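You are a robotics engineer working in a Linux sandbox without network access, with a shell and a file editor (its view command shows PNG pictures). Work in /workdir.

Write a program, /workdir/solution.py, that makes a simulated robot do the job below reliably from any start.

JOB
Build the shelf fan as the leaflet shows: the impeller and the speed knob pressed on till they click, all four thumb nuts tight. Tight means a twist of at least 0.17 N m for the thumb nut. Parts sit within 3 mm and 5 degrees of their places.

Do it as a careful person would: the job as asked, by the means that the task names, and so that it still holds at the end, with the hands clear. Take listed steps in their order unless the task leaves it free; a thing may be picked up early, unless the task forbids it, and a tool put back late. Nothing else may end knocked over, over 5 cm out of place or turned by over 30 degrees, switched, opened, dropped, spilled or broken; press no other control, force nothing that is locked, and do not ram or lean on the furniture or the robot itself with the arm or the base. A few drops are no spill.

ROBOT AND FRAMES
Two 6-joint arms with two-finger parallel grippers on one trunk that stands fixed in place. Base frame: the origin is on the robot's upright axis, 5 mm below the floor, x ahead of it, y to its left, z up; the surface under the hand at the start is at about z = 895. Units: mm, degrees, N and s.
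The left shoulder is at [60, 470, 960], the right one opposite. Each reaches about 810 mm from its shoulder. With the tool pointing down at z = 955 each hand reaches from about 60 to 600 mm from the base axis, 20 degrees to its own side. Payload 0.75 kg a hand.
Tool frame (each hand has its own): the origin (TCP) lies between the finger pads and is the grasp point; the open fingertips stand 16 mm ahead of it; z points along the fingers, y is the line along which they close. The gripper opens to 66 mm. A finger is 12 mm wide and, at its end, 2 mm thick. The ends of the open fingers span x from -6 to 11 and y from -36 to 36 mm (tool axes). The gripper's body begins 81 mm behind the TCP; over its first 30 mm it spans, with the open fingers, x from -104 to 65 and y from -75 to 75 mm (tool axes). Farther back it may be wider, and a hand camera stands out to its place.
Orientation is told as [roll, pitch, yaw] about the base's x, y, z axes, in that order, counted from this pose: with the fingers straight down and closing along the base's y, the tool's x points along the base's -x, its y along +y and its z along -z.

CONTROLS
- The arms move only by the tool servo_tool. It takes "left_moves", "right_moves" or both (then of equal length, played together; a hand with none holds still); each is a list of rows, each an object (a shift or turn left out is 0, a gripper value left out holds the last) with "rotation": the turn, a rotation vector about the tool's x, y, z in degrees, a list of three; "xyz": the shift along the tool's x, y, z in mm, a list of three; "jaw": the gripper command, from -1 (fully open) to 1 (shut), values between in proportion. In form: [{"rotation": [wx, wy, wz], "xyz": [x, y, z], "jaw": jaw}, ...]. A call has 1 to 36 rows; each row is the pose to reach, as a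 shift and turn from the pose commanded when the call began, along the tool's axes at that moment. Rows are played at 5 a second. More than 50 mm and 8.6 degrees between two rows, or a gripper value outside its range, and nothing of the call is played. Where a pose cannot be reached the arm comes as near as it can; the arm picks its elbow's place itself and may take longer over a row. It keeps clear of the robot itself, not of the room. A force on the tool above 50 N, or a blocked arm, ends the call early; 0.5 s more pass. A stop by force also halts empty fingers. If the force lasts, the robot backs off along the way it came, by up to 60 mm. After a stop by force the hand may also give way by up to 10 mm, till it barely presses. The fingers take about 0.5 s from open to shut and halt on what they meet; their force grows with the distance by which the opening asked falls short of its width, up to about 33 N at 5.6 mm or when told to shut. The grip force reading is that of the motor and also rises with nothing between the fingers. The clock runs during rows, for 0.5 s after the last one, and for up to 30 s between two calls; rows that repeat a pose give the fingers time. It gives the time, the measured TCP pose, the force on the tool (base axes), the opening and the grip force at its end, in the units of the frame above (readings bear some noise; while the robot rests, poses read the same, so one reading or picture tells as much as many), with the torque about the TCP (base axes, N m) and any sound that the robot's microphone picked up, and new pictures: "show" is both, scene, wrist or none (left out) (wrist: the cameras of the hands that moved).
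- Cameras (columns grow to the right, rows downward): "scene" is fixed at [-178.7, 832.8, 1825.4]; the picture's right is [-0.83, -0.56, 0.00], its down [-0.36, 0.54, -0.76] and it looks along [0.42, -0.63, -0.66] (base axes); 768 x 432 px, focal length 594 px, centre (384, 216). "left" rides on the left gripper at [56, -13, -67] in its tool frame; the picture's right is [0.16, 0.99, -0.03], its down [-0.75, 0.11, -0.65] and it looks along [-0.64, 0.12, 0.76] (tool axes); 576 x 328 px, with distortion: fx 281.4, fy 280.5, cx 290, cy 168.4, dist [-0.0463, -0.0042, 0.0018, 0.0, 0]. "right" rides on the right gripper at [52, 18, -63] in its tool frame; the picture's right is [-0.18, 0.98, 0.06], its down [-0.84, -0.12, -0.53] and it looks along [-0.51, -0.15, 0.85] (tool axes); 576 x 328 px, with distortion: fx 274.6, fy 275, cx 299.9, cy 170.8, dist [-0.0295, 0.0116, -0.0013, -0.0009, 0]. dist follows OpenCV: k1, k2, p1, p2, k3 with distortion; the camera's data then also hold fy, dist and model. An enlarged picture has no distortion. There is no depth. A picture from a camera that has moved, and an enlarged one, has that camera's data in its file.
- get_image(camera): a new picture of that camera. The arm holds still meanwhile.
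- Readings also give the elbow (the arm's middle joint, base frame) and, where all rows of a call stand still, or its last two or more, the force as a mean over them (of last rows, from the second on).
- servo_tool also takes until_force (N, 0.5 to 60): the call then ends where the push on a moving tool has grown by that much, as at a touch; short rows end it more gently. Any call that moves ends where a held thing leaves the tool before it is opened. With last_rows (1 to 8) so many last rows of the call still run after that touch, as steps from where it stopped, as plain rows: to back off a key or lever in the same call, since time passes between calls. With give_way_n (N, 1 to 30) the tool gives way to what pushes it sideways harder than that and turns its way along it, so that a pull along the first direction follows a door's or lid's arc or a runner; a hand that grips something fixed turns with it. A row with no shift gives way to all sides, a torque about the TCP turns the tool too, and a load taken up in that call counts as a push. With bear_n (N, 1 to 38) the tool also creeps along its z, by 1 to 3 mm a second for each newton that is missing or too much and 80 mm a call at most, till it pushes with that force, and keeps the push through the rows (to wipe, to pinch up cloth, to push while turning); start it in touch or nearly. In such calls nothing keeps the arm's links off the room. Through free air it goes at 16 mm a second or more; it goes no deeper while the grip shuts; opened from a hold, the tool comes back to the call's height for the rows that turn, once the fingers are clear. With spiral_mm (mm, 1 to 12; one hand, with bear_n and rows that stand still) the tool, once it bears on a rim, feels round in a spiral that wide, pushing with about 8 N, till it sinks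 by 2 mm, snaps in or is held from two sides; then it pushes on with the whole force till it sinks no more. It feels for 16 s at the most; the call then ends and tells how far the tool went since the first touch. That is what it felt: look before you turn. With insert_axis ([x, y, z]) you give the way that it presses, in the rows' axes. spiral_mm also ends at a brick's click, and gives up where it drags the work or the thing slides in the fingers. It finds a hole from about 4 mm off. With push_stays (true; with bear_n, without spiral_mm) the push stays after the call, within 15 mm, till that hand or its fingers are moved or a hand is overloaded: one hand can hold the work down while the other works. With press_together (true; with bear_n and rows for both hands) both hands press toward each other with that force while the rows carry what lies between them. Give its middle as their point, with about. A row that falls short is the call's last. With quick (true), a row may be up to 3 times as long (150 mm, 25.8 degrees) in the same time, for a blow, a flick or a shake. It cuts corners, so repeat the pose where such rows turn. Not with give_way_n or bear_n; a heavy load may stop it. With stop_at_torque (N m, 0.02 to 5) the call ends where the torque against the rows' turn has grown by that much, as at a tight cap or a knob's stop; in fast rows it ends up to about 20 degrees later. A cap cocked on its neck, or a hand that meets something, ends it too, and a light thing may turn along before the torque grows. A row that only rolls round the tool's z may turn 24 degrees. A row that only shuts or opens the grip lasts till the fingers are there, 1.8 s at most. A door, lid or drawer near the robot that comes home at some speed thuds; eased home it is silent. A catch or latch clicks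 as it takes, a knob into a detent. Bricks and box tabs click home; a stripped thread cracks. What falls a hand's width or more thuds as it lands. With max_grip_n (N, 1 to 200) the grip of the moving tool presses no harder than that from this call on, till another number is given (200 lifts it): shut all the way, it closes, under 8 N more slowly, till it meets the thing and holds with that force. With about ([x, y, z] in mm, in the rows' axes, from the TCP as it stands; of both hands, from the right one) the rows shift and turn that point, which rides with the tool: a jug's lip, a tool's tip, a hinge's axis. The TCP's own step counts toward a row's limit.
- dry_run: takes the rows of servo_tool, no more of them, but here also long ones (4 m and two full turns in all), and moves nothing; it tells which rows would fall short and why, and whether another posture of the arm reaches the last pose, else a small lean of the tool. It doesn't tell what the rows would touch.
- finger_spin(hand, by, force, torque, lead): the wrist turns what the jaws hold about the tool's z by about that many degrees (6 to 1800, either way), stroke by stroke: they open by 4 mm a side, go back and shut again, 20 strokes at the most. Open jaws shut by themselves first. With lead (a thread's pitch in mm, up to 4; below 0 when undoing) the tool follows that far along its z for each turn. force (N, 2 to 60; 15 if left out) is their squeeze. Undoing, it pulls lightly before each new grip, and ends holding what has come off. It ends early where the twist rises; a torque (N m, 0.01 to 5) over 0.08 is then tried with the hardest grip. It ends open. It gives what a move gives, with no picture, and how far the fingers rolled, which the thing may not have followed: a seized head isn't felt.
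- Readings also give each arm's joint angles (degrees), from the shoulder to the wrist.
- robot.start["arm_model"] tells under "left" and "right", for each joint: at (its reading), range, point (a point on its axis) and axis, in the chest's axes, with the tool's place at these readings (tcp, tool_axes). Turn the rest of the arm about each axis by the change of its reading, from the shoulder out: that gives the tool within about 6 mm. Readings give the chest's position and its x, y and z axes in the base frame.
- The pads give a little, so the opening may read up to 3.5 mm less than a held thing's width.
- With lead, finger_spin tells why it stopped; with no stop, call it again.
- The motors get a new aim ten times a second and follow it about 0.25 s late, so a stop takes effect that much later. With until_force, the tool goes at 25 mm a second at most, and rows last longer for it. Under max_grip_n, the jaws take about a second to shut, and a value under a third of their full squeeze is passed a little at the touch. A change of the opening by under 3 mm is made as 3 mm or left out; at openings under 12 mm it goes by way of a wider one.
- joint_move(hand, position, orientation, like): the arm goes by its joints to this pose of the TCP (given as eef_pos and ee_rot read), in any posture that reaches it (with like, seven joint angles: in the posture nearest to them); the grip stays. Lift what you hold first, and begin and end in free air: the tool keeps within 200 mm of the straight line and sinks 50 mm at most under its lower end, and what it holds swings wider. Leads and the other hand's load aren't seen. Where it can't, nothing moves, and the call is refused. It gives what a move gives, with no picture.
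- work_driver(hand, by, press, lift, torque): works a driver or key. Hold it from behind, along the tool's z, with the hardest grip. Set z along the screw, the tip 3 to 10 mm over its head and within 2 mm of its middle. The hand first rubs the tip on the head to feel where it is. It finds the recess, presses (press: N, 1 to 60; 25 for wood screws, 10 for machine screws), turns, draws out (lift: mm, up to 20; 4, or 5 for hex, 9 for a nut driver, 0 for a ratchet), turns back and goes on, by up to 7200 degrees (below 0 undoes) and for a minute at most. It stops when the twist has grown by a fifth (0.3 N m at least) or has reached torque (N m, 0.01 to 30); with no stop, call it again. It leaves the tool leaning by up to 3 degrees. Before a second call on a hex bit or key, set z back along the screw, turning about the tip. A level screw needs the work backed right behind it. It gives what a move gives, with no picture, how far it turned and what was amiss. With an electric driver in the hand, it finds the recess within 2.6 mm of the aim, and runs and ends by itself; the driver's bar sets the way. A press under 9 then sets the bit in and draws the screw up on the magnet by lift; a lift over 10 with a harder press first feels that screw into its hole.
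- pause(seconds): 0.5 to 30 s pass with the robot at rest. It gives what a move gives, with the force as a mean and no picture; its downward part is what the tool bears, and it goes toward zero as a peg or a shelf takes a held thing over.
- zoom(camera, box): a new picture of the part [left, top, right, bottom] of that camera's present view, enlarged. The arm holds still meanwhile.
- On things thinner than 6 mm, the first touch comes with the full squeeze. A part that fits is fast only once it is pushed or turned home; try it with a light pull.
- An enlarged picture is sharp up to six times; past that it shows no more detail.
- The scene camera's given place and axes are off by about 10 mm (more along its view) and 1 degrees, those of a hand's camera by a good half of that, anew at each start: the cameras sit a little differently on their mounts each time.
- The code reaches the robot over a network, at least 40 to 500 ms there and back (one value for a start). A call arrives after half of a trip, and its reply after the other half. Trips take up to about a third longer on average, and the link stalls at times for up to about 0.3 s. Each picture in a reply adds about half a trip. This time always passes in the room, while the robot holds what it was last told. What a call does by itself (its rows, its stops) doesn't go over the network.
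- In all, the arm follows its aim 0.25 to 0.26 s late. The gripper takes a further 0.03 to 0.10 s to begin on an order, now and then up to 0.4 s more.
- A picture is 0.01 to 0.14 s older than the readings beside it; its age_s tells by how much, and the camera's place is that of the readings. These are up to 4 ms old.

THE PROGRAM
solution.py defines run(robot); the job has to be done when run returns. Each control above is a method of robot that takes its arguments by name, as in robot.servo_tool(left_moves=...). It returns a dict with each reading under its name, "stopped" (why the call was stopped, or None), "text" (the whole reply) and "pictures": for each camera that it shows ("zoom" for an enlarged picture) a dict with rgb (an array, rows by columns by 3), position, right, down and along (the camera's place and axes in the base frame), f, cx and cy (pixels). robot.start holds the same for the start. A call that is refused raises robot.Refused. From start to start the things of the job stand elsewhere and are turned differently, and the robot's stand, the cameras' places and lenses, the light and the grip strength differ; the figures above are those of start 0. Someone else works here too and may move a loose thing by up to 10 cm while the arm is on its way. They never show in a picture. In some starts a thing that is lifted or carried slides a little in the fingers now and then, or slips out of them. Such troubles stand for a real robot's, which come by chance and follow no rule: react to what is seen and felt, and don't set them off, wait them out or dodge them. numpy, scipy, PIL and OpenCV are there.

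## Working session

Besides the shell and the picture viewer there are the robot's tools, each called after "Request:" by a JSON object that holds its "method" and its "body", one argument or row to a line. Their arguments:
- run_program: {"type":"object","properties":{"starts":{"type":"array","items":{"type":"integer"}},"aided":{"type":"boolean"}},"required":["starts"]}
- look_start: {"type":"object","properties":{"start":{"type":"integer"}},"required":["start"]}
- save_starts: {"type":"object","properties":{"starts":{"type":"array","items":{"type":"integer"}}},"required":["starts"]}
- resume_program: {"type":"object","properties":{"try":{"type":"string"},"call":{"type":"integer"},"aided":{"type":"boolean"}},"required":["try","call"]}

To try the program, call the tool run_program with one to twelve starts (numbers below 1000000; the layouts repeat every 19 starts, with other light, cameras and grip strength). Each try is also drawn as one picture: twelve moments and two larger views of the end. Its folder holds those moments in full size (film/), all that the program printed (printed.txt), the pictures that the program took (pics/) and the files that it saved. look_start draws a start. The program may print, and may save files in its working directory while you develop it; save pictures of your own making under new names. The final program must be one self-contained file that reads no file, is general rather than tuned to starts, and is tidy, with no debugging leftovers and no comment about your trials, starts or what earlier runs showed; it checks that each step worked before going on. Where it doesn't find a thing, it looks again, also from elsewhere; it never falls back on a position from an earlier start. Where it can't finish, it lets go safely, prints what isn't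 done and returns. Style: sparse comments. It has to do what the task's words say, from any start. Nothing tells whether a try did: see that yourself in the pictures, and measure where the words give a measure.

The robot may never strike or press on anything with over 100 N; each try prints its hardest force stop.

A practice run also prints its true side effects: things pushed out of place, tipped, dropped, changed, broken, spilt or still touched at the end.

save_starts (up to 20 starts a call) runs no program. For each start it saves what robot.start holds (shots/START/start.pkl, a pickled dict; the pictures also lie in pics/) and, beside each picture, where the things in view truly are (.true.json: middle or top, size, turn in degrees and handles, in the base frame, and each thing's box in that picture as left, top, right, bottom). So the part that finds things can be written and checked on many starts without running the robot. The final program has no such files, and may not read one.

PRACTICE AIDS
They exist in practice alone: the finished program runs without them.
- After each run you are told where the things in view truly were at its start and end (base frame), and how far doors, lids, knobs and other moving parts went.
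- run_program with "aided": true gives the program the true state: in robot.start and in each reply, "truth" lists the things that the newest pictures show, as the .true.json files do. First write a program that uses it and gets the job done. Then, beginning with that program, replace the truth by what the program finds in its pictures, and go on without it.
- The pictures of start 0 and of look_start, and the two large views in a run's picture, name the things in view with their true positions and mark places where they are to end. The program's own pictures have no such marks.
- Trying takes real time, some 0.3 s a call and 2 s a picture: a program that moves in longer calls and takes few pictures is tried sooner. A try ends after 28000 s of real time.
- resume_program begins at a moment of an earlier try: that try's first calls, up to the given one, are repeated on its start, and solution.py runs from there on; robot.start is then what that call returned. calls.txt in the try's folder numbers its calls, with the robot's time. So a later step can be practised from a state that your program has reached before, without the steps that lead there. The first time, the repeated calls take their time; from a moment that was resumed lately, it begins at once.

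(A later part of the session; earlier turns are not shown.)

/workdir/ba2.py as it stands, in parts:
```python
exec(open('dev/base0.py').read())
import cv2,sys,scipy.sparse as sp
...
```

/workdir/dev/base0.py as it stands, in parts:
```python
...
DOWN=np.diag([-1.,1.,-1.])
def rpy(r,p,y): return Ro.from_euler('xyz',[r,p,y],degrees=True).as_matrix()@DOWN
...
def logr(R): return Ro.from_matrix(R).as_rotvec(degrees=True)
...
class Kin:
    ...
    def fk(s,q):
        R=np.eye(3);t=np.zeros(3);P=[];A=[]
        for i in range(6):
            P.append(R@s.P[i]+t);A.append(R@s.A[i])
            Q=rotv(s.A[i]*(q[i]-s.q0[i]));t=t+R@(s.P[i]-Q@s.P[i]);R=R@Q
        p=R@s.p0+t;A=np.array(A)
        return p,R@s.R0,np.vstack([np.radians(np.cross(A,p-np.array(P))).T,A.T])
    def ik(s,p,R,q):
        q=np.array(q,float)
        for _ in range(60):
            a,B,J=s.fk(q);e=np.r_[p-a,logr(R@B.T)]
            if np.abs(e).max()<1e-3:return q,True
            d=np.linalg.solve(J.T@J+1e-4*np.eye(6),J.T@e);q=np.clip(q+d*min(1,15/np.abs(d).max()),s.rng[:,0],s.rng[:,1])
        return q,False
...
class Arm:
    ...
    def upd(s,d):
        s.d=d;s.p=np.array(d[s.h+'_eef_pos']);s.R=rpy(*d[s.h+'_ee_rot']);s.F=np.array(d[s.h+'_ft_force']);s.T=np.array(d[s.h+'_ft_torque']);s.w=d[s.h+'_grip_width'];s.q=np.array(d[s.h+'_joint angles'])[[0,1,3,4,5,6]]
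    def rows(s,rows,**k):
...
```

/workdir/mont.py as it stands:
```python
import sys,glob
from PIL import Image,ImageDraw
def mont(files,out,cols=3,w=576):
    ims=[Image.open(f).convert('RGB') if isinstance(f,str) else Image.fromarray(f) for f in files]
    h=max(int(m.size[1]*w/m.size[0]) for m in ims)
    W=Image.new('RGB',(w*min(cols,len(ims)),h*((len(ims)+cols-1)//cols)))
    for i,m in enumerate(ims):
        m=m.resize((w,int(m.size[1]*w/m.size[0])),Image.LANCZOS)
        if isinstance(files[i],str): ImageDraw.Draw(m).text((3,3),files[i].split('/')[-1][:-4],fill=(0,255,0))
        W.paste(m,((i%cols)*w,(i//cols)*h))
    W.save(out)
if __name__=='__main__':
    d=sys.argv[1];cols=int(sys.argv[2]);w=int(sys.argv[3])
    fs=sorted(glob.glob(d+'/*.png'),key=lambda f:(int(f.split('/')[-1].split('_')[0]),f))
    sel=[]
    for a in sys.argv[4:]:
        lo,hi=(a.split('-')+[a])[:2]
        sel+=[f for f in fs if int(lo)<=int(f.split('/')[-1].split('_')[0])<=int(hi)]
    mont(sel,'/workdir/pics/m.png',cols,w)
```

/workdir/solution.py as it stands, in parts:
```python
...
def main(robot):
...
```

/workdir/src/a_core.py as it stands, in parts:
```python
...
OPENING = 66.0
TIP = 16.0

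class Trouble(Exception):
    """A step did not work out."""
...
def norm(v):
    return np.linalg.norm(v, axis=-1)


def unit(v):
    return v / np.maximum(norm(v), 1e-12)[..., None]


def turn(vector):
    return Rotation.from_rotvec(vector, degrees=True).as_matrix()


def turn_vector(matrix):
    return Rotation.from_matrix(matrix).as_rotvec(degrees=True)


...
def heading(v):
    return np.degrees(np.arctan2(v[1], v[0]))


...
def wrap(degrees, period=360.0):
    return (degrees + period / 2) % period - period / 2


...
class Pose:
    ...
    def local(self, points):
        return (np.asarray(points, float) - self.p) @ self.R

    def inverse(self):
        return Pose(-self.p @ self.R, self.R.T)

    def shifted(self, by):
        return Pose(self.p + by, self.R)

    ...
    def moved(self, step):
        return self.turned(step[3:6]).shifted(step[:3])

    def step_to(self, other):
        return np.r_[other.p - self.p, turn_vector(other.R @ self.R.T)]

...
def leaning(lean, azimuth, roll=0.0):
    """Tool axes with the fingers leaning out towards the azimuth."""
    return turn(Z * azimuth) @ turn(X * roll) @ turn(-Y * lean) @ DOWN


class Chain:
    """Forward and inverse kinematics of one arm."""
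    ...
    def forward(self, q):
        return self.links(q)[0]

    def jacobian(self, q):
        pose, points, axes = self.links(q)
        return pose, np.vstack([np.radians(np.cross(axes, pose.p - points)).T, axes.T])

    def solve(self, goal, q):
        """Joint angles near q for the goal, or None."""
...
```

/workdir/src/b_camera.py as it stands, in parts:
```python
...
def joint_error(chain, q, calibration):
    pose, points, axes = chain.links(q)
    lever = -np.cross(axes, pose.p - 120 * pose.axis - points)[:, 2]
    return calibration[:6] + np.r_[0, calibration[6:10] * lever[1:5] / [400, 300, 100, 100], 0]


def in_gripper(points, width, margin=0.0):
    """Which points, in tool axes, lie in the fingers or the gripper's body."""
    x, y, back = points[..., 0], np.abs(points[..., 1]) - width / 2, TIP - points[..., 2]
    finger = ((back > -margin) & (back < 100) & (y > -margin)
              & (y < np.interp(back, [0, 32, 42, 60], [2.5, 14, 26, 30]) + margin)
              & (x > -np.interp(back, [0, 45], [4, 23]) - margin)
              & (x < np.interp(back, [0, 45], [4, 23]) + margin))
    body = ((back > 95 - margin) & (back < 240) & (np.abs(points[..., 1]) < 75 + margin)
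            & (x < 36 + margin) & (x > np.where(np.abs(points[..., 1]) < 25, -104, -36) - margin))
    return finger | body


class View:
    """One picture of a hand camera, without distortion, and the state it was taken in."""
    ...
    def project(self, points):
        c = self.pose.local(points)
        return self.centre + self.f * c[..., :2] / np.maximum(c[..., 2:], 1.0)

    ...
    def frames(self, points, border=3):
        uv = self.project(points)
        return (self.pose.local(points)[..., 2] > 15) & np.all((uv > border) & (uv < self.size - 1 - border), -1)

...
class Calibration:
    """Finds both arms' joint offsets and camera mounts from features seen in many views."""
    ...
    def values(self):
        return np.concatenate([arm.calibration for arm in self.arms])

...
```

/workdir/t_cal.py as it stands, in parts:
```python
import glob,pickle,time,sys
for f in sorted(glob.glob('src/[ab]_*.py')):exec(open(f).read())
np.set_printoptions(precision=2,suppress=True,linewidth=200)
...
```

View /workdir/pics/m.png

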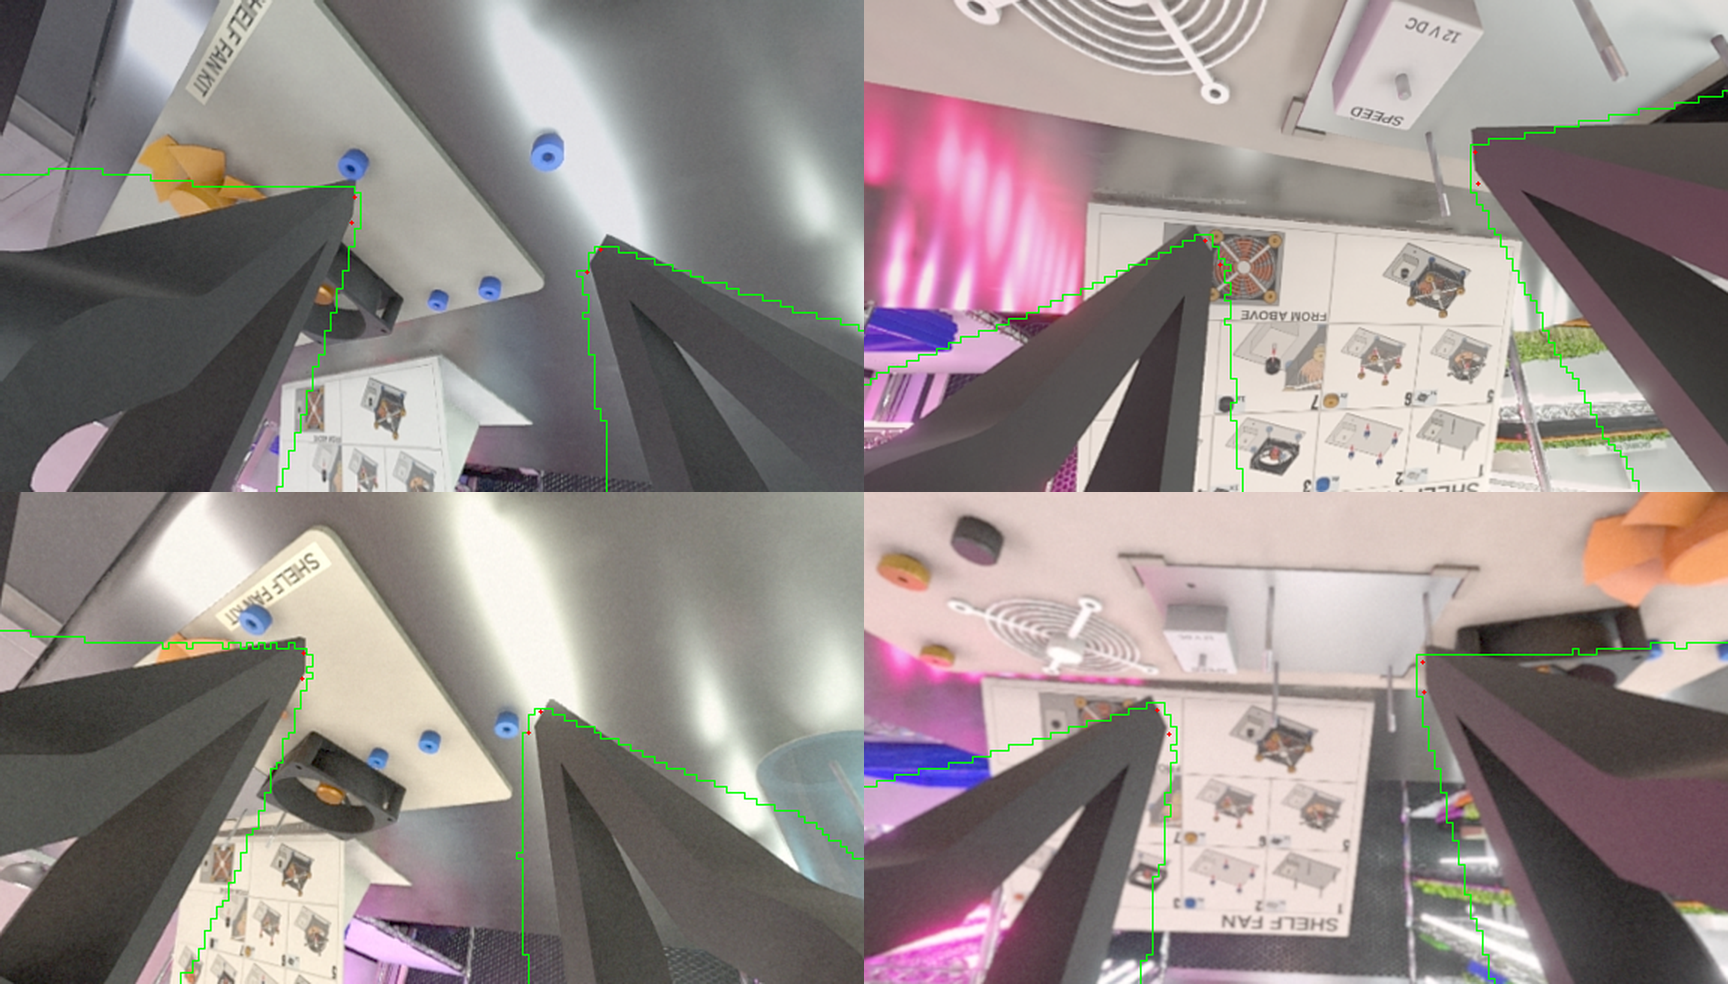

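```bash
cd /workdir; cat > t_fing.py <<'EOF'
import glob,pickle,time,sys
for f in sorted(glob.glob('src/[ab]_*.py')):exec(open(f).read())
np.set_printoptions(precision=2,suppress=True,linewidth=200)
class A_:
    def correction(s,q,c=None):
        c=s.calibration if c is None else c
        return s.chain.forward(q+joint_error(s.chain,q,c))*s.chain.forward(q).inverse()
cal={('3','left'):[-0.72,-0.44,-0.02,2.21,0.01,-0.85,0.08,-0.01,0.14,0.06,-2.83,-1.09,1.44,0.21,0.14,0.09],('3','right'):[-0.52,0.01,-0.06,0.95,0.42,-4.85,-0.09,0.03,-0.18,-0.08,-2.54,-0.87,-2.34,-0.1,0.22,0.07],
('17','left'):[0.37,0.29,0.18,-2.79,0.89,-0.37,-0.02,0.04,0.03,0.01,2.42,-0.98,-3.54,0.27,-0.23,-0.23],('17','right'):[0.49,0.38,-0.05,0.47,-1.46,-4.85,-0.07,0.,0.02,0.05,1.07,-1.47,-3.17,-0.16,-0.04,0.01]}
W=[]
for (s,h),c in cal.items():
    V=pickle.load(open('runs/009_start%s/views.pkl'%s,'rb'));st,_=pickle.load(open('runs/009_start%s/log.pkl'%s,'rb'))
    a=A_();a.chain=Chain(st,h);a.calibration=np.array(c);vs=[]
    for i,v in enumerate(V):
        if v['h']==h and i%46<34:a.q=v['q'];a.read=Pose(v['p'],v['R']);a.width=v['w'];vs.append(View(a,v['pic'],[a]))
    v=vs[0];v.pose=v.grippers[0][0].inverse()*v.pose;v.mean=np.mean([x.rgb.mean(2) for x in vs],0);W.append(v);print(v.pose.p,v.width)
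# space carving in finger coordinates
xs,ys,zs=np.arange(-30,32,.25),np.arange(-3,32,.25),np.array([17,16.5,16,15.5,15,14,12,8,0,-8,-16,-24,-32,-40])
G=np.stack(np.meshgrid(xs,ys,zs,indexing='ij'),-1);out=np.zeros(G.shape[:3])
for v in W:
    m=v.mean;lo=cv2.erode(m,np.ones((9,9)));hi=cv2.dilate(m,np.ones((9,9)));bg=np.where(hi-lo>45,m>(lo+hi)/2,m>75)
    for s in(1,-1):
        P=(G+[0,v.width/2,0])*[1,s,1];uv=v.project(P).round().astype(int);ok=v.frames(P)
        out+=ok*bg[uv[...,1].clip(0,327),uv[...,0].clip(0,575)]
ims=[]
for k,z in enumerate(zs):
    im=np.repeat((np.minimum(out[:,:,k].T,3)*85).astype(np.uint8)[:,:,None],3,2);im[12::40,::3]=(255,0,0);im[::3,::40]=(0,160,0);im=np.ascontiguousarray(im);cv2.putText(im,str(z),(3,135),0,.5,(0,0,255),1);ims.append(im)
from mont import mont
mont(ims,'pics/m.png',5,300)
EOF
python3 t_fing.py
```

```text
[ 48.98 -20.96 -64.41] 66.0
[ 46.94   6.36 -63.56] 66.0
[ 54.17  -8.03 -64.01] 65.9
[ 49.59  17.2  -67.14] 65.9
```

View /workdir/pics/m.png

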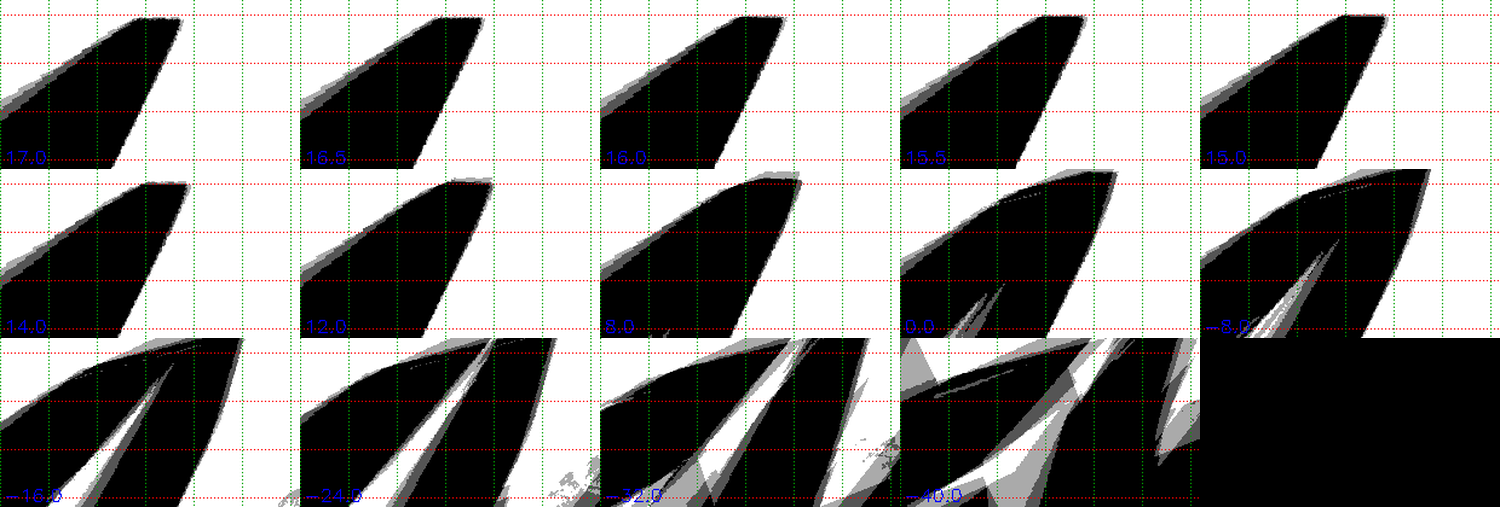

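```bash
cd /workdir; python3 - <<'EOF'
import re
s=open('src/b_camera.py').read()
a=s.index('    x, y, back = points');b=s.index('    body = (')
s=s[:a]+'''    x, y, back = points[..., 0], np.abs(points[..., 1]) - width / 2, TIP[2] - points[..., 2]
    finger = ((back > -margin) & (back < 100) & (y > np.interp(back, [0, 45], [0, 5]) - margin)
              & (y < np.interp(back, [0, 32, 42, 60], [2.5, 16, 26, 30]) + margin)
              & (np.abs(x - TIP[0]) < np.interp(back, [0, 45], [4.5, 22]) + margin))
'''+s[b:]
open('src/b_camera.py','w').write(s)
s=open('src/a_core.py').read().replace('TIP = 16.0','TIP = np.array([2.7, 0.0, 16.0])');open('src/a_core.py','w').write(s)
exec(open('dev/base0.py').read())
st,log=pickle.load(open('runs/007_start7/log.pkl','rb'))
k=Kin(st,'right');h='right'
for n,a,d,x in log[22:32]:
    q=np.array(d[h+'_joint angles'])[[0,1,3,4,5,6]];p=np.array(d[h+'_eef_pos']);R=rpy(*d[h+'_ee_rot']);qc,_=k.ik(x['cp'],x['cR'],q);f=k.fk(q)
    print(q-qc,p-x['cp'],logr(R@x['cR'].T),'fk-read',f[0]-p,logr(f[1]@R.T))
EOF
```

```text
[-0.39 -0.15  0.52  0.11  0.19  0.21] [ 0.45 -3.95 -1.71] [-0.1   0.57 -0.56] fk-read [-0.02 -0.42 -0.81] [-0.08  0.01 -0.01]
[-0.26 -0.47  1.03 -0.01 -0.3   0.14] [-0.21 -4.47 -2.28] [-0.16  0.25 -0.43] fk-read [-0.38  0.48  0.32] [ 0.06 -0.01  0.05]
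[-0.4  -0.24  0.54  0.18  0.25  0.06] [ 0.13 -4.51 -1.63] [-0.16  0.52 -0.51] fk-read [ 0.04 -0.01 -0.32] [-0.03  0.05  0.05]
[-0.36 -0.24  0.66  0.18 -0.06  0.13] [ 0.76 -4.35 -1.83] [-0.03  0.36 -0.62] fk-read [-0.4   0.44 -0.31] [0.   0.08 0.13]
[-0.29 -0.09  0.49  0.11  0.15  0.4 ] [-0.01 -3.59 -2.52] [-0.09  0.7  -0.7 ] fk-read [ 0.13  0.13 -0.43] [-0.01 -0.06  0.08]
[-0.31  0.04  0.24 -0.12  0.38  0.32] [ 0.74 -3.9  -2.51] [-0.35  0.49 -0.63] fk-read [ 0.13 -0.02 -0.38] [-0.02  0.06  0.06]
[-0.39 -0.28  0.44  0.04  0.2   0.14] [ 0.8  -4.75 -1.26] [-0.16  0.38 -0.48] fk-read [-0.14  0.27  0.62] [ 0.03 -0.03 -0.02]
[-0.43 -0.17  0.42  0.11  0.31  0.23] [ 0.81 -4.45 -2.06] [-0.16  0.65 -0.56] fk-read [-0.08 -0.27  0.2 ] [-0.01 -0.06 -0.06]
[-0.38  0.04  0.08  0.13  0.44  0.34] [ 1.12 -3.68 -2.2 ] [-0.16  0.65 -0.66] fk-read [ 0.02 -0.05  0.38] [ 0.04 -0.01 -0.01]
[-0.3  -0.08  0.43 -0.1   0.31  0.47] [ 0.47 -4.08 -2.61] [-0.23  0.59 -0.72] fk-read [-0.2  -0.02 -0.24] [-0.06  0.03  0.04]
```

```bash
cd /workdir; cat > src/c_arm.py <<'EOF'


# ---------------------------------------------------------------- arms

WRIST = 200.0
STRETCH = 598.0
DEAD_BAND = np.array([0.38, 0.9, 0.6, 0.28, 0.28, 0.3])


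class Arm:
    """One arm, moved by true poses; allows for its joint offsets, sag and friction."""

    def __init__(self, rig, start, side):
        self.rig, self.side, self.chain = rig, side, Chain(start, side)
        self.sign = np.sign(self.chain.shoulder[1])
        self.calibration = np.zeros(len(CALIBRATION_SPREAD))
        self.lag = np.zeros(6)
        self.take(start)
        self.aim = self.read

    def take(self, reply):
        def reading(name):
            return np.array(reply[f"{self.side}_{name}"], float)

        axes = Rotation.from_euler("xyz", reading("ee_rot"), degrees=True).as_matrix() @ DOWN
        self.read, self.width = Pose(reading("eef_pos"), axes), float(reading("grip_width"))
        self.force, self.torque = reading("ft_force"), reading("ft_torque")
        q = reading("joint angles")[JOINTS]
        pose, J = self.chain.jacobian(q)
        self.q = q + np.linalg.solve(J.T @ J + 0.3 * np.eye(6), J.T @ pose.step_to(self.read))

    def correction(self, q, calibration=None):
        calibration = self.calibration if calibration is None else calibration
        true = self.chain.forward(q + joint_error(self.chain, q, calibration))
        return true * self.chain.forward(q).inverse()

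    @property
    def pose(self):
        return self.correction(self.q) * self.read

    def azimuth(self, point):
        return heading(point - self.chain.shoulder)

    def joints(self, goal, near=None, stretch=STRETCH):
        """The joint readings at which the tool truly has this pose, or None."""
        chain = self.chain
        wrist = goal.p - WRIST * goal.axis
        if norm(wrist - chain.shoulder) > stretch:
            return None
        if near is None:
            swing = wrap(self.azimuth(wrist) - self.azimuth(chain.points[4])) * chain.axes[0, 2]
            near = np.array([chain.rest[0] + swing, 15, 70, 0, 70, 0])
        q = chain.solve(goal, near)
        if q is None:
            return None
        q = q - joint_error(chain, q, self.calibration)
        return q if np.all((q > chain.low + 3) & (q < chain.high - 3)) and q[4] > 12 else None

    def line(self, goal, start=None, step=40.0, swing=7.5):
        start = start or self.pose
        way = start.step_to(goal)
        n = int(max(1, np.ceil(norm(way[:3]) / step), np.ceil(norm(way[3:]) / swing)))
        return [start.moved(way * i / n) for i in range(1, n + 1)]

    def track(self, poses):
        """Joint angles along the poses; a stretch that is out of reach is bridged by the joints."""
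        steps, way = [-1], [self.q]
        for i, pose in enumerate(poses):
            q = self.joints(pose, way[-1], STRETCH + 4)
            if q is not None:
                steps.append(i)
                way.append(q)
        if steps[-1] != len(poses) - 1:
            raise Trouble(f"the {self.side} arm can't reach {np.round(poses[-1].p)}")
        return np.array([np.interp(range(len(poses)), steps, column) for column in np.array(way).T]).T

    def follow(self, poses, **options):
        return self.rig.play({self: self.track(poses)}, **options)

    def go(self, *goals, step=40.0, hold=0, **options):
        poses = []
        for goal in goals:
            poses += self.line(goal, poses[-1] if poses else None, step)
        return self.follow(poses + poses[-1:] * hold, **options)

    def grip(self, width, force=200):
        row = {"jaw": float(np.clip(1 - 2 * width / OPENING, -1, 1))}
        return self.rig.servo({self: [row]}, max_grip_n=force)


class Rig:
    """Both arms and their cameras."""

    def __init__(self, robot):
        self.robot = robot
        self.arms = [Arm(self, robot.start, side) for side in ("left", "right")]
        self.heard = ""

    def other(self, arm):
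        return self.arms[arm is self.arms[0]]

    def servo(self, rows, **options):
        reply = self.robot.servo_tool(**{f"{arm.side}_moves": r for arm, r in rows.items()}, **options)
        for arm in self.arms:
            arm.take(reply)
        self.heard = reply["text"].lower()
        return not reply["stopped"] and "out of reach" not in self.heard

    def play(self, tracks, width=None):
        """Sends the arms along tracks of joint angles; says whether they got through."""
        aims = {arm: self.even(arm.aim, [arm.chain.forward(q - arm.lag) for q in track])
                for arm, track in tracks.items()}
        length = max(len(a) for a in aims.values())
        jaw = {} if width is None else {"jaw": float(np.clip(1 - 2 * width / OPENING, -1, 1))}
        done = 0
        while done < length:
            rows, last = {arm: [] for arm in aims}, {}
            for _ in range(min(36, length - done)):
                last = {arm: a[min(done, len(a) - 1)] for arm, a in aims.items()}
                done += 1
                for arm, aim in last.items():
                    step = arm.aim.inverse() * aim
                    rows[arm].append({"xyz": step.p.tolist(), "rotation": turn_vector(step.R).tolist(), **jaw})
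                if any(norm(r[-1]["rotation"]) > 165 for r in rows.values()):
                    break
            through = self.servo(rows)
            for arm in aims:
                arm.aim = last[arm] if through else arm.chain.forward(arm.q - arm.lag)
            if not through:
                return False
        return True

    @staticmethod
    def even(start, poses):
        """Splits steps that are too long for one row."""
        out = []
        for pose in poses:
            way = start.step_to(pose)
            n = int(max(1, np.ceil(norm(way[:3]) / 48), np.ceil(norm(way[3:]) / 8.0)))
            out += [start.moved(way * i / n) for i in range(1, n + 1)]
            start = pose
        return out

    def picture(self, arm):
        view = View(arm, self.robot.get_image(camera=arm.side)["pictures"][arm.side], self.arms)
        arm.wide = view
        return view

    def close_up(self, arm, point, radius):
        """An enlarged picture of a ball round the point, as far as the camera has it in view."""
        wide = arm.wide
        c = (arm.pose * self.camera_mount(arm)).local(point)
        depth = max(c[2], 20.0)
        middle = wide.centre + wide.f * c[:2] / depth
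        half = wide.size / 2 * np.clip(2 * radius * wide.f * norm(c) / depth ** 2 / wide.size[1], 1 / 6, 0.98)
        middle = np.clip(middle, half, wide.size - half)
        box = np.r_[middle - half, middle + half].round().astype(int).tolist()
        return View(arm, self.robot.zoom(camera=arm.side, box=box)["pictures"]["zoom"], self.arms)

    @staticmethod
    def camera_mount(arm):
        c = arm.calibration
        return arm.wide.read_tool.inverse() * arm.wide.read * Pose(c[10:13], turn(c[13:]))


# x, y, z, lean, azimuth and roll of the left hand; the right hand mirrors them.
SURVEY = [(260, 400, 1110, 0, 10, 0), (370, 390, 1100, 0, 0, 0), (400, 370, 1060, 25, -45, 15),
          (450, 320, 1090, 5, -20, -10), (470, 280, 1080, 5, -80, 5), (470, 200, 1050, 20, -60, 20),
          (440, 130, 1060, 15, -20, -20), (400, 100, 1050, 38, -25, -5), (370, 90, 1060, 15, -60, 0),
          (320, 80, 1060, 10, -5, -18), (260, 180, 1100, 0, -15, -5), (300, 290, 1060, 30, -35, 10)]


def survey(rig):
    views = []
    for i in range(len(SURVEY)):
        tracks = {}
        for k, arm in enumerate(rig.arms):
            x, y, z, lean, azimuth, roll = SURVEY[(i + k * len(SURVEY) // 2) % len(SURVEY)]
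            goal = Pose((x, y * arm.sign, z), leaning(lean, azimuth * arm.sign, roll * arm.sign))
            tracks[arm] = arm.track(arm.line(goal) + [goal])
        rig.play(tracks, OPENING)
        views += [rig.picture(arm) for arm in rig.arms]
    return views
EOF
cat > dev/log.py <<'EOF'

import pickle as _pk, time as _time, os as _os, copy as _copy
np.set_printoptions(precision=2,suppress=True,linewidth=200)
class Log:
    def __init__(s,robot):
        s.r=robot;s.log=[];s.Refused=robot.Refused;s.start=robot.start;s.truth=robot.start.get('truth',[]);s.t=0
    def __getattr__(s,n):
        if n.startswith('__'):raise AttributeError(n)
        def f(**k):
            d=getattr(s.r,n)(**k)
            if 'truth' in d:s.truth=d['truth']
            s.t=d.get('time_s',s.t)
            s.log.append((n,k,{a:b for a,b in d.items() if a!='pictures'}))
            if n not in('zoom','get_image'):
                if d['stopped']:print('   >> STOPPED',d['stopped'])
                for l in d['text'].split('\n'):
                    if not l.startswith(('time_s','left_','right_','chest')) and 'joints allow' not in l and 'as a mean' not in l:print('   >>',len(s.log),l)
            return d
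        return f
    def save(s): _pk.dump(({a:b for a,b in s.start.items() if a!='pictures'},s.log),open('log.pkl','wb'))
def thing(n): return [t for t in LOG.truth if t['name'].endswith(n)]
class _P(_pk.Pickler):
    def persistent_id(s,o):
        if isinstance(o,Log):return 'LOG'
        if (isinstance(o,type) or callable(o)) and globals().get(getattr(o,'__name__',''),None) is o and getattr(o,'__module__','')==Pose.__module__:return o.__name__
class _U(_pk.Unpickler):
    def persistent_load(s,n): return globals().get(n)
def dump(o,f):
    with open(f,'wb') as g:_P(g).dump(o)
def load(f): return _U(open(f,'rb')).load()
def run(robot):
    global LOG
    LOG=Log(robot)
    try: main(LOG)
    finally: LOG.save()
EOF
cat > env.py <<'EOF'
import glob,pickle,time,sys,json
for _f in sorted(glob.glob('/workdir/src/*.py'))+['/workdir/dev/log.py']:exec(compile(open(_f).read(),_f,'exec'))
from mont import mont
EOF
cat > t.py <<'EOF'
exec(open('env.py').read())
class Rb:start=pickle.load(open('shots/0/start.pkl','rb'))
rig=Rig(Rb)
for arm in rig.arms[:1]:
  for x, y, z, lean, azimuth, roll in SURVEY:
    g=Pose((x, y * arm.sign, z), leaning(lean, azimuth * arm.sign, roll * arm.sign));print(arm.joints(g),norm(g.p-200*g.axis-arm.chain.shoulder))
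EOF
python3 t.py
```

```text
[ 19.28 -26.92 106.32   0.03 100.64  29.22] 409.1319471820796
[14.48 -7.02 90.4   0.01 96.67 14.41] 467.0356840809918
[ 16.57 -18.84 114.27  -0.36  55.71 -31.71] 376.9828539144669
[16.16  8.65 74.04 10.3  92.93 -2.56] 517.1791009753531
[ 24.3   14.1   67.92   1.29  91.07 -55.88] 533.2970616577894
[ 37.2    8.45  85.7  -10.92  59.87 -23.11] 482.2942807539562
[36.33 15.96 72.29 14.93 71.78 16.73] 521.8309496251032
[ 52.51   5.66  93.15 -17.95  46.3   37.54] 457.41676818577747
[ 49.72  16.1   69.86   2.7   79.33 -10.51] 528.25558676823
[54.74  7.84 82.57  3.98 69.48 50.51] 492.23656273165517
[53.17 -3.03 86.11  3.97 93.85 38.47] 481.17109524441685
[ 46.25 -29.36 123.26 -16.62  58.84  13.68] 338.7129580717027
```

```bash
cd /workdir; df -h . | tail -1; cat > dev/m_collect.py <<'EOF'
def main(robot):
    rig=Rig(robot);T={}
    def note():
        for t in robot.truth:
            if 'size' in t and not any(k[0]==t['name'] and norm(np.array(k[1])-t['centre'])<8 for k in T):T[t['name'],tuple(t['centre'])]=t
    views=survey(rig);cal=Calibration(rig.arms);P=cal.fit(views)
    for n,k,d in robot.log:
        robot.truth=d.get('truth',[]);note()
    print(len(P),cal.values.reshape(2,-1))
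    shots=[]
    def park(arm):arm.go(Pose((300,330*arm.sign,1080),leaning(10,-30*arm.sign)))
    for a in rig.arms:park(a)
    def look(arm,t,c,dist,ln,daz,rad):
        for l in (ln,ln+10,ln+20,ln+30):
            R=leaning(l,arm.azimuth(c)+daz);cam=rig.camera_mount(arm).p
            g=Pose(c-R@(cam+dist*unit(TIP+[4,0,0]-cam)),R)
            if g.p[2]<c[2]+55:g.p[2]=c[2]+55
            if arm.joints(g) is not None:break
        else:return
        try:
            hi=max(arm.pose.p[2],g.p[2],1015)
            arm.go(arm.pose.shifted(Z*(hi-arm.pose.p[2])),g.shifted(Z*(hi-g.p[2])),g,hold=1)
        except Trouble as e:print(e);return
        shots.append((t,rig.picture(arm),rig.close_up(arm,c,rad)))
    for arm in rig.arms:
        for (n,c),t in T.items():
            c=np.array(c);left=n.split()[-1] in('spacer','frame','impeller');right=n.split()[-1] in('nut','knob','guard')
            if n=='wall plate':
                for daz in(-15,20):look(arm,t,c,230,10,daz,110)
            elif (left and arm.sign>0) or (right and arm.sign<0):
                big=t['size'][0]>50
                look(arm,t,c,200 if big else 150,0,-20,85 if big else 25);look(arm,t,c,200 if big else 170,30,15,85 if big else 25)
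        arm.go(arm.pose.shifted(-40*arm.pose.axis+Z*20));park(arm)
    dump(dict(rig=rig,views=views,cal=cal,P=P,shots=shots,T=list(T.values())),'data.pkl')
EOF
cat > mk.sh <<'EOF'
cat src/*.py dev/log.py dev/$1.py > solution.py
EOF
bash mk.sh m_collect
```

```text
/dev/vda        252G  1.6G   80G   2% /
```

Request:
{"method": "run_program", "body": {
  "starts": [0,5,7,15,18,14],
  "aided": true
}}

```text
start 0: the program ran to its end; ended at 138 s after 126 calls; force stops 0; side effects: none; picture: runs/010_start0/film.png
truly, at the start (base frame, mm): fan frame middle [362.0, 34.0, 920.0], turned 171.0 degrees; finger guard middle [559.0, -202.0, 911.0], turned -25.0 degrees; spacer middle [497.0, 309.0, 908.0], turned -65.0 degrees; spacer middle [463.0, 355.0, 908.0], turned -67.0 degrees; spacer middle [623.0, 274.0, 904.0], turned 123.0 degrees; spacer middle [360.0, 378.0, 908.0], turned 135.0 degrees; fan impeller middle [420.0, 208.0, 916.0], turned 80.0 degrees; thumb nut middle [393.0, -197.0, 910.0], turned -109.0 degrees; thumb nut middle [417.0, -105.0, 910.0], turned -45.0 degrees; thumb nut middle [329.0, -139.0, 902.0], turned -83.0 degrees; thumb nut middle [400.0, -284.0, 910.0], turned 51.0 degrees; speed knob middle [513.0, -302.0, 911.0], turned 86.0 degrees; shelf fan kit board middle [477.0, 36.0, 901.0], turned -92.0 degrees; wall plate middle [510.0, 35.0, 933.0], turned -92.0 degrees
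truly, at the end (base frame, mm): fan frame middle [362.0, 34.0, 920.0], turned 171.0 degrees; finger guard middle [559.0, -202.0, 911.0], turned -25.0 degrees; spacer middle [497.0, 309.0, 908.0], turned -65.0 degrees; spacer middle [463.0, 355.0, 908.0], turned -67.0 degrees; spacer middle [623.0, 274.0, 904.0], turned 123.0 degrees; spacer middle [360.0, 378.0, 908.0], turned 135.0 degrees; fan impeller middle [420.0, 208.0, 916.0], turned 80.0 degrees; thumb nut middle [393.0, -197.0, 910.0], turned -109.0 degrees; thumb nut middle [417.0, -105.0, 910.0], turned -45.0 degrees; thumb nut middle [329.0, -139.0, 902.0], turned -83.0 degrees; thumb nut middle [400.0, -284.0, 910.0], turned 51.0 degrees; speed knob middle [513.0, -302.0, 911.0], turned 86.0 degrees; shelf fan kit board middle [477.0, 36.0, 901.0], turned -92.0 degrees; wall plate middle [510.0, 35.0, 933.0], turned -92.0 degrees; misting bottle middle [643.0, 594.0, 1009.0], turned 168.0 degrees
truly, parts that move: misting bottle trigger turns from 0 (shut) to 20 (open) degrees: -0 at the start, -0 to -0 on the way, -0 at the end
355 [[ 0.01 -0.08  0.11 -1.07  0.38 -2.51 -0.    0.01 -0.04  0.01 -7.2  -1.61 -4.12 -0.13 -0.13  0.01]
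 [ 0.15  0.15 -0.46  0.6  -0.83 -2.94 -0.05  0.01  0.01  0.03 -3.1  -1.05 -2.63 -0.02  0.06  0.05]]

start 5: the program ran to its end; ended at 126 s after 126 calls; force stops 0; side effects: none; picture: runs/010_start5/film.png
truly, at the start (base frame, mm): fan frame middle [603.0, 165.0, 917.0], turned 75.0 degrees; finger guard middle [526.0, -245.0, 907.0], turned 89.0 degrees; spacer middle [590.0, 261.0, 904.0], turned 19.0 degrees; spacer middle [530.0, 359.0, 897.0], turned -14.0 degrees; spacer middle [401.0, 278.0, 899.0], turned -91.0 degrees; spacer middle [618.0, 316.0, 904.0], turned -100.0 degrees; fan impeller middle [475.0, 184.0, 913.0], turned 123.0 degrees; thumb nut middle [408.0, -207.0, 906.0], turned -71.0 degrees; thumb nut middle [382.0, -129.0, 906.0], turned 126.0 degrees; thumb nut middle [385.0, -239.0, 906.0], turned 169.0 degrees; thumb nut middle [569.0, -390.0, 906.0], turned 93.0 degrees; speed knob middle [481.0, -350.0, 907.0], turned 173.0 degrees; shelf fan kit board middle [522.0, -26.0, 897.0], turned -96.0 degrees; wall plate middle [556.0, -30.0, 931.0], turned -96.0 degrees
truly, at the end (base frame, mm): fan frame middle [603.0, 165.0, 917.0], turned 75.0 degrees; finger guard middle [526.0, -245.0, 907.0], turned 89.0 degrees; spacer middle [590.0, 261.0, 904.0], turned 19.0 degrees; spacer middle [530.0, 359.0, 897.0], turned -14.0 degrees; spacer middle [401.0, 278.0, 899.0], turned -91.0 degrees; spacer middle [618.0, 316.0, 904.0], turned -100.0 degrees; fan impeller middle [475.0, 184.0, 913.0], turned 123.0 degrees; thumb nut middle [408.0, -207.0, 906.0], turned -71.0 degrees; thumb nut middle [382.0, -129.0, 906.0], turned 126.0 degrees; thumb nut middle [385.0, -239.0, 906.0], turned 169.0 degrees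; thumb nut middle [569.0, -390.0, 906.0], turned 93.0 degrees; speed knob middle [481.0, -350.0, 907.0], turned 173.0 degrees; wall plate middle [556.0, -30.0, 931.0], turned -96.0 degrees; shelf fan kit board middle [522.0, -26.0, 897.0], turned -96.0 degrees
truly, parts that move: misting bottle trigger turns from 0 (shut) to 20 (open) degrees: -0 at the start, -0 to -0 on the way, -0 at the end
390 [[-1.21 -0.22  0.01  3.52  0.94  2.82  0.08 -0.    0.14 -0.01  2.34  0.32 -7.89  0.3  -0.29 -0.28]
 [-0.01 -0.09  0.07  0.08  0.5  -1.68  0.02  0.    0.    0.    6.04 -0.93 -4.6   0.16  0.27  0.14]]

start 7: the program ran to its end; ended at 132 s after 126 calls; force stops 0; side effects: none; picture: runs/010_start7/film.png
truly, at the start (base frame, mm): fan frame middle [538.0, 15.0, 916.0], turned 6.0 degrees; finger guard middle [537.0, -383.0, 906.0], turned 8.0 degrees; spacer middle [545.0, 137.0, 903.0], turned 15.0 degrees; spacer middle [467.0, 243.0, 895.0], turned -132.0 degrees; spacer middle [553.0, 108.0, 903.0], turned 179.0 degrees; spacer middle [533.0, 186.0, 903.0], turned -50.0 degrees; fan impeller middle [404.0, 25.0, 912.0], turned -44.0 degrees; thumb nut middle [353.0, -307.0, 905.0], turned 123.0 degrees; thumb nut middle [326.0, -338.0, 905.0], turned -178.0 degrees; thumb nut middle [355.0, -481.0, 905.0], turned -159.0 degrees; thumb nut middle [450.0, -499.0, 905.0], turned 20.0 degrees; speed knob middle [448.0, -383.0, 906.0], turned -53.0 degrees; shelf fan kit board middle [474.0, -169.0, 896.0], turned -96.0 degrees; wall plate middle [509.0, -173.0, 930.0], turned -96.0 degrees
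truly, at the end (base frame, mm): fan frame middle [538.0, 15.0, 916.0], turned 6.0 degrees; finger guard middle [537.0, -383.0, 906.0], turned 8.0 degrees; spacer middle [467.0, 243.0, 895.0], turned -132.0 degrees; spacer middle [533.0, 186.0, 903.0], turned -50.0 degrees; fan impeller middle [404.0, 25.0, 912.0], turned -44.0 degrees; thumb nut middle [353.0, -307.0, 905.0], turned 123.0 degrees; thumb nut middle [326.0, -338.0, 905.0], turned -178.0 degrees; thumb nut middle [355.0, -481.0, 905.0], turned -159.0 degrees; thumb nut middle [450.0, -499.0, 905.0], turned 20.0 degrees; speed knob middle [448.0, -383.0, 906.0], turned -53.0 degrees; wall plate middle [509.0, -173.0, 930.0], turned -96.0 degrees; shelf fan kit board middle [474.0, -169.0, 896.0], turned -96.0 degrees; seed cloth middle [528.0, 532.0, 897.0], its own corners [[398.0, 661.0, 887.0], [375.0, 454.0, 891.0], [664.0, 417.0, 890.0], [681.0, 595.0, 894.0]], 59% lying open; misting bottle middle [682.0, 375.0, 1004.0], turned 164.0 degrees; fan leaflet middle [744.0, -301.0, 1022.0], turned -100.0 degrees
truly, parts that move: misting bottle trigger turns from 0 (shut) to 20 (open) degrees: -0 at the start, -0 to -0 on the way, -0 at the end
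160 [[  0.54   0.04   0.19  -3.27   2.1    1.72   0.04   0.02   0.     0.03   1.62  -5.16  -9.34   0.12   0.2    0.1 ]
 [  0.41  -0.04   0.65   0.76  -0.92  -0.43  -0.09   0.01   0.02  -0.     7.73   3.57 -13.82   0.     0.38   0.21]]

start 15: the program crashed; ended at 142 s after 124 calls; force stops 0; side effects: none; picture: runs/010_start15/film.png
truly, at the start (base frame, mm): fan frame middle [577.0, 117.0, 908.0], turned 172.0 degrees; finger guard middle [537.0, -258.0, 898.0], turned -8.0 degrees; spacer middle [597.0, 233.0, 896.0], turned 51.0 degrees; spacer middle [543.0, 324.0, 888.0], turned -44.0 degrees; spacer middle [540.0, 217.0, 896.0], turned -99.0 degrees; spacer middle [389.0, 285.0, 896.0], turned 45.0 degrees; fan impeller middle [433.0, 129.0, 904.0], turned -163.0 degrees; thumb nut middle [391.0, -216.0, 897.0], turned 167.0 degrees; thumb nut middle [375.0, -266.0, 897.0], turned -164.0 degrees; thumb nut middle [356.0, -206.0, 892.0], turned -17.0 degrees; thumb nut middle [580.0, -423.0, 897.0], turned 104.0 degrees; speed knob middle [515.0, -397.0, 898.0], turned 120.0 degrees; seed cloth middle [511.0, 643.0, 890.0], its own corners [[372.0, 763.0, 879.0], [364.0, 555.0, 884.0], [654.0, 538.0, 883.0], [659.0, 717.0, 886.0]], 59% lying open; shelf fan kit board middle [506.0, -60.0, 888.0], turned -92.0 degrees; wall plate middle [540.0, -61.0, 922.0], turned -92.0 degrees
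truly, at the end (base frame, mm): fan frame middle [577.0, 117.0, 908.0], turned 172.0 degrees; finger guard middle [537.0, -258.0, 898.0], turned -8.0 degrees; spacer middle [597.0, 233.0, 896.0], turned 51.0 degrees; spacer middle [543.0, 324.0, 888.0], turned -44.0 degrees; spacer middle [540.0, 217.0, 896.0], turned -99.0 degrees; spacer middle [389.0, 285.0, 896.0], turned 45.0 degrees; fan impeller middle [433.0, 129.0, 904.0], turned -163.0 degrees; thumb nut middle [391.0, -216.0, 897.0], turned 167.0 degrees; thumb nut middle [375.0, -266.0, 897.0], turned -164.0 degrees; thumb nut middle [356.0, -206.0, 892.0], turned -17.0 degrees; wall plate middle [540.0, -61.0, 922.0], turned -92.0 degrees; shelf fan kit board middle [506.0, -60.0, 888.0], turned -92.0 degrees; fan leaflet middle [814.0, -170.0, 1015.0], turned -95.0 degrees; misting bottle middle [675.0, 497.0, 996.0], turned 168.0 degrees; seed cloth middle [511.0, 643.0, 890.0], its own corners [[372.0, 763.0, 879.0], [364.0, 555.0, 884.0], [654.0, 538.0, 883.0], [659.0, 717.0, 886.0]], 59% lying open
truly, parts that move: misting bottle trigger turns from 0 (shut) to 20 (open) degrees: -0 at the start, -0 to -0 on the way, -0 at the end
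403 [[ 0.72 -0.2   0.29 -0.69 -1.24 -0.66  0.02  0.02 -0.04  0.05 -0.24 -1.39 -8.    0.27  0.15  0.1 ]
 [-1.03 -0.14  0.01  1.3   1.61  0.5   0.02  0.   -0.02  0.02 -1.78  1.52  4.31  0.22 -0.08 -0.04]]
Traceback (most recent call last):
  File "solution.py", line 577, in run
    try: main(LOG)
         ~~~~^^^^^
  File "solution.py", line 611, in main
    arm.go(arm.pose.shifted(-40*arm.pose.axis+Z*20));park(arm)
    ~~~~~~^^^^^^^^^^^^^^^^^^^^^^^^^^^^^^^^^^^^^^^^^^
  File "solution.py", line 444, in go
    return self.follow(poses + poses[-1:] * hold, **options)
           ~~~~~~~~~~~^^^^^^^^^^^^^^^^^^^^^^^^^^^^^^^^^^^^^^
  File "solution.py", line 438, in follow
    return self.rig.play({self: self.track(poses)}, **options)
                                ~~~~~~~~~~^^^^^^^
  File "solution.py", line 434, in track
    raise Trouble(f"the {self.side} arm can't reach {np.round(poses[-1].p)}")
<run_path>.Trouble: the right arm can't reach [ 491. -130. 1111.]

start 18: the program ran to its end; ended at 135 s after 126 calls; force stops 0; side effects: none; picture: runs/010_start18/film.png
truly, at the start (base frame, mm): fan frame middle [594.0, 157.0, 921.0], turned 98.0 degrees; finger guard middle [555.0, -229.0, 911.0], turned 107.0 degrees; spacer middle [413.0, 290.0, 909.0], turned -162.0 degrees; spacer middle [473.0, 287.0, 909.0], turned -108.0 degrees; spacer middle [667.0, 187.0, 901.0], turned 79.0 degrees; spacer middle [665.0, 383.0, 901.0], turned 114.0 degrees; fan impeller middle [452.0, 153.0, 917.0], turned -26.0 degrees; thumb nut middle [372.0, -177.0, 910.0], turned 161.0 degrees; thumb nut middle [454.0, -155.0, 910.0], turned 17.0 degrees; thumb nut middle [456.0, -244.0, 910.0], turned -134.0 degrees; thumb nut middle [521.0, -376.0,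 910.0], turned 134.0 degrees; speed knob middle [639.0, -307.0, 904.0], turned -155.0 degrees; shelf fan kit board middle [510.0, -27.0, 902.0], turned -94.0 degrees; wall plate middle [543.0, -29.0, 934.0], turned -94.0 degrees
truly, at the end (base frame, mm): fan frame middle [594.0, 157.0, 921.0], turned 98.0 degrees; finger guard middle [555.0, -229.0, 911.0], turned 107.0 degrees; spacer middle [413.0, 290.0, 909.0], turned -162.0 degrees; spacer middle [473.0, 287.0, 909.0], turned -108.0 degrees; spacer middle [667.0, 187.0, 901.0], turned 79.0 degrees; spacer middle [665.0, 383.0, 901.0], turned 114.0 degrees; fan impeller middle [452.0, 153.0, 917.0], turned -26.0 degrees; thumb nut middle [408.0, -246.0, 910.0], turned 162.0 degrees; thumb nut middle [454.0, -155.0, 910.0], turned 17.0 degrees; thumb nut middle [456.0, -244.0, 910.0], turned -134.0 degrees; thumb nut middle [521.0, -376.0, 910.0], turned 134.0 degrees; speed knob middle [639.0, -307.0, 904.0], turned -155.0 degrees; wall plate middle [543.0, -29.0, 934.0], turned -94.0 degrees; shelf fan kit board middle [510.0, -27.0, 902.0], turned -94.0 degrees; misting bottle middle [700.0, 525.0, 1010.0], turned 166.0 degrees
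truly, parts that move: misting bottle trigger turns from 0 (shut) to 20 (open) degrees: -0 at the start, -0 to -0 on the way, -0 at the end
386 [[-1.15 -0.01 -0.23  3.86  0.04  2.32  0.03 -0.05  0.   -0.06 -3.17 -1.77  2.96  0.04  0.22  0.19]
 [ 0.08  0.15 -0.4  -1.05  1.17  2.42 -0.   -0.    0.07  0.03  0.99 -1.59 -7.51 -0.4  -0.3  -0.18]]

start 14: the program crashed; ended at 79 s after 80 calls; force stops 0; side effects: none; picture: runs/010_start14/film.png
truly, at the start (base frame, mm): fan frame middle [620.0, 239.0, 923.0], turned 42.0 degrees; finger guard middle [596.0, -166.0, 914.0], turned 59.0 degrees; spacer middle [416.0, 289.0, 911.0], turned -17.0 degrees; spacer middle [404.0, 401.0, 904.0], turned -42.0 degrees; spacer middle [578.0, 346.0, 911.0], turned -88.0 degrees; spacer middle [461.0, 440.0, 904.0], turned -122.0 degrees; fan impeller middle [472.0, 205.0, 920.0], turned -81.0 degrees; thumb nut middle [431.0, -154.0, 913.0], turned 20.0 degrees; thumb nut middle [498.0, -151.0, 913.0], turned -49.0 degrees; thumb nut middle [443.0, -238.0, 913.0], turned -36.0 degrees; thumb nut middle [566.0, -294.0, 913.0], turned -142.0 degrees; speed knob middle [641.0, -292.0, 914.0], turned 120.0 degrees; shelf fan kit board middle [537.0, 25.0, 904.0], turned -86.0 degrees; wall plate middle [570.0, 27.0, 937.0], turned -86.0 degrees
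truly, at the end (base frame, mm): fan frame middle [620.0, 239.0, 923.0], turned 42.0 degrees; finger guard middle [596.0, -166.0, 914.0], turned 59.0 degrees; spacer middle [416.0, 289.0, 911.0], turned -17.0 degrees; spacer middle [404.0, 401.0, 904.0], turned -42.0 degrees; spacer middle [578.0, 346.0, 911.0], turned -88.0 degrees; spacer middle [461.0, 440.0, 904.0], turned -122.0 degrees; fan impeller middle [472.0, 205.0, 920.0], turned -81.0 degrees; thumb nut middle [431.0, -154.0, 913.0], turned 20.0 degrees; thumb nut middle [498.0, -151.0, 913.0], turned -49.0 degrees; thumb nut middle [443.0, -238.0, 913.0], turned -36.0 degrees; thumb nut middle [566.0, -294.0, 913.0], turned -142.0 degrees; speed knob middle [641.0, -292.0, 914.0], turned 120.0 degrees; shelf fan kit board middle [537.0, 25.0, 904.0], turned -86.0 degrees; wall plate middle [570.0, 27.0, 937.0], turned -86.0 degrees; fan leaflet middle [832.0, 53.0, 1031.0], turned -88.0 degrees
truly, parts that move: misting bottle trigger turns from 0 (shut) to 20 (open) degrees: -0 at the start, -0 to -0 on the way, -0 at the end
367 [[ 1.28  0.19  0.2  -4.29  0.56  0.66  0.01  0.02 -0.01  0.04 -4.12  1.29  0.33 -0.4  -0.32 -0.24]
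 [ 0.48 -0.14  0.28 -0.46 -0.07  0.    0.11 -0.02  0.06 -0.01  0.78 -1.82 -3.81  0.21  0.06  0.01]]
Traceback (most recent call last):
  File "solution.py", line 577, in run
    try: main(LOG)
         ~~~~^^^^^
  File "solution.py", line 611, in main
    arm.go(arm.pose.shifted(-40*arm.pose.axis+Z*20));park(arm)
    ~~~~~~^^^^^^^^^^^^^^^^^^^^^^^^^^^^^^^^^^^^^^^^^^
  File "solution.py", line 444, in go
    return self.follow(poses + poses[-1:] * hold, **options)
           ~~~~~~~~~~~^^^^^^^^^^^^^^^^^^^^^^^^^^^^^^^^^^^^^^
  File "solution.py", line 438, in follow
    return self.rig.play({self: self.track(poses)}, **options)
                                ~~~~~~~~~~^^^^^^^
  File "solution.py", line 434, in track
    raise Trouble(f"the {self.side} arm can't reach {np.round(poses[-1].p)}")
<run_path>.Trouble: the left arm can't reach [ 461.   55. 1108.]
```

```bash
cd /workdir; cat > t.py <<'EOF'
exec(open('env.py').read())
D=load('runs/010_start7/data.pkl');ims=[];cnt={}
for t,w,z in D['shots']:
    cnt[t['name']]=cnt.get(t['name'],0)+1
    if cnt[t['name']]<=2 or 'plate' in t['name']:ims.append(z.rgb[::-1,::-1])
mont(ims,'pics/m.png',4,500)
EOF
python3 t.py
```

```text
(no output)
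```

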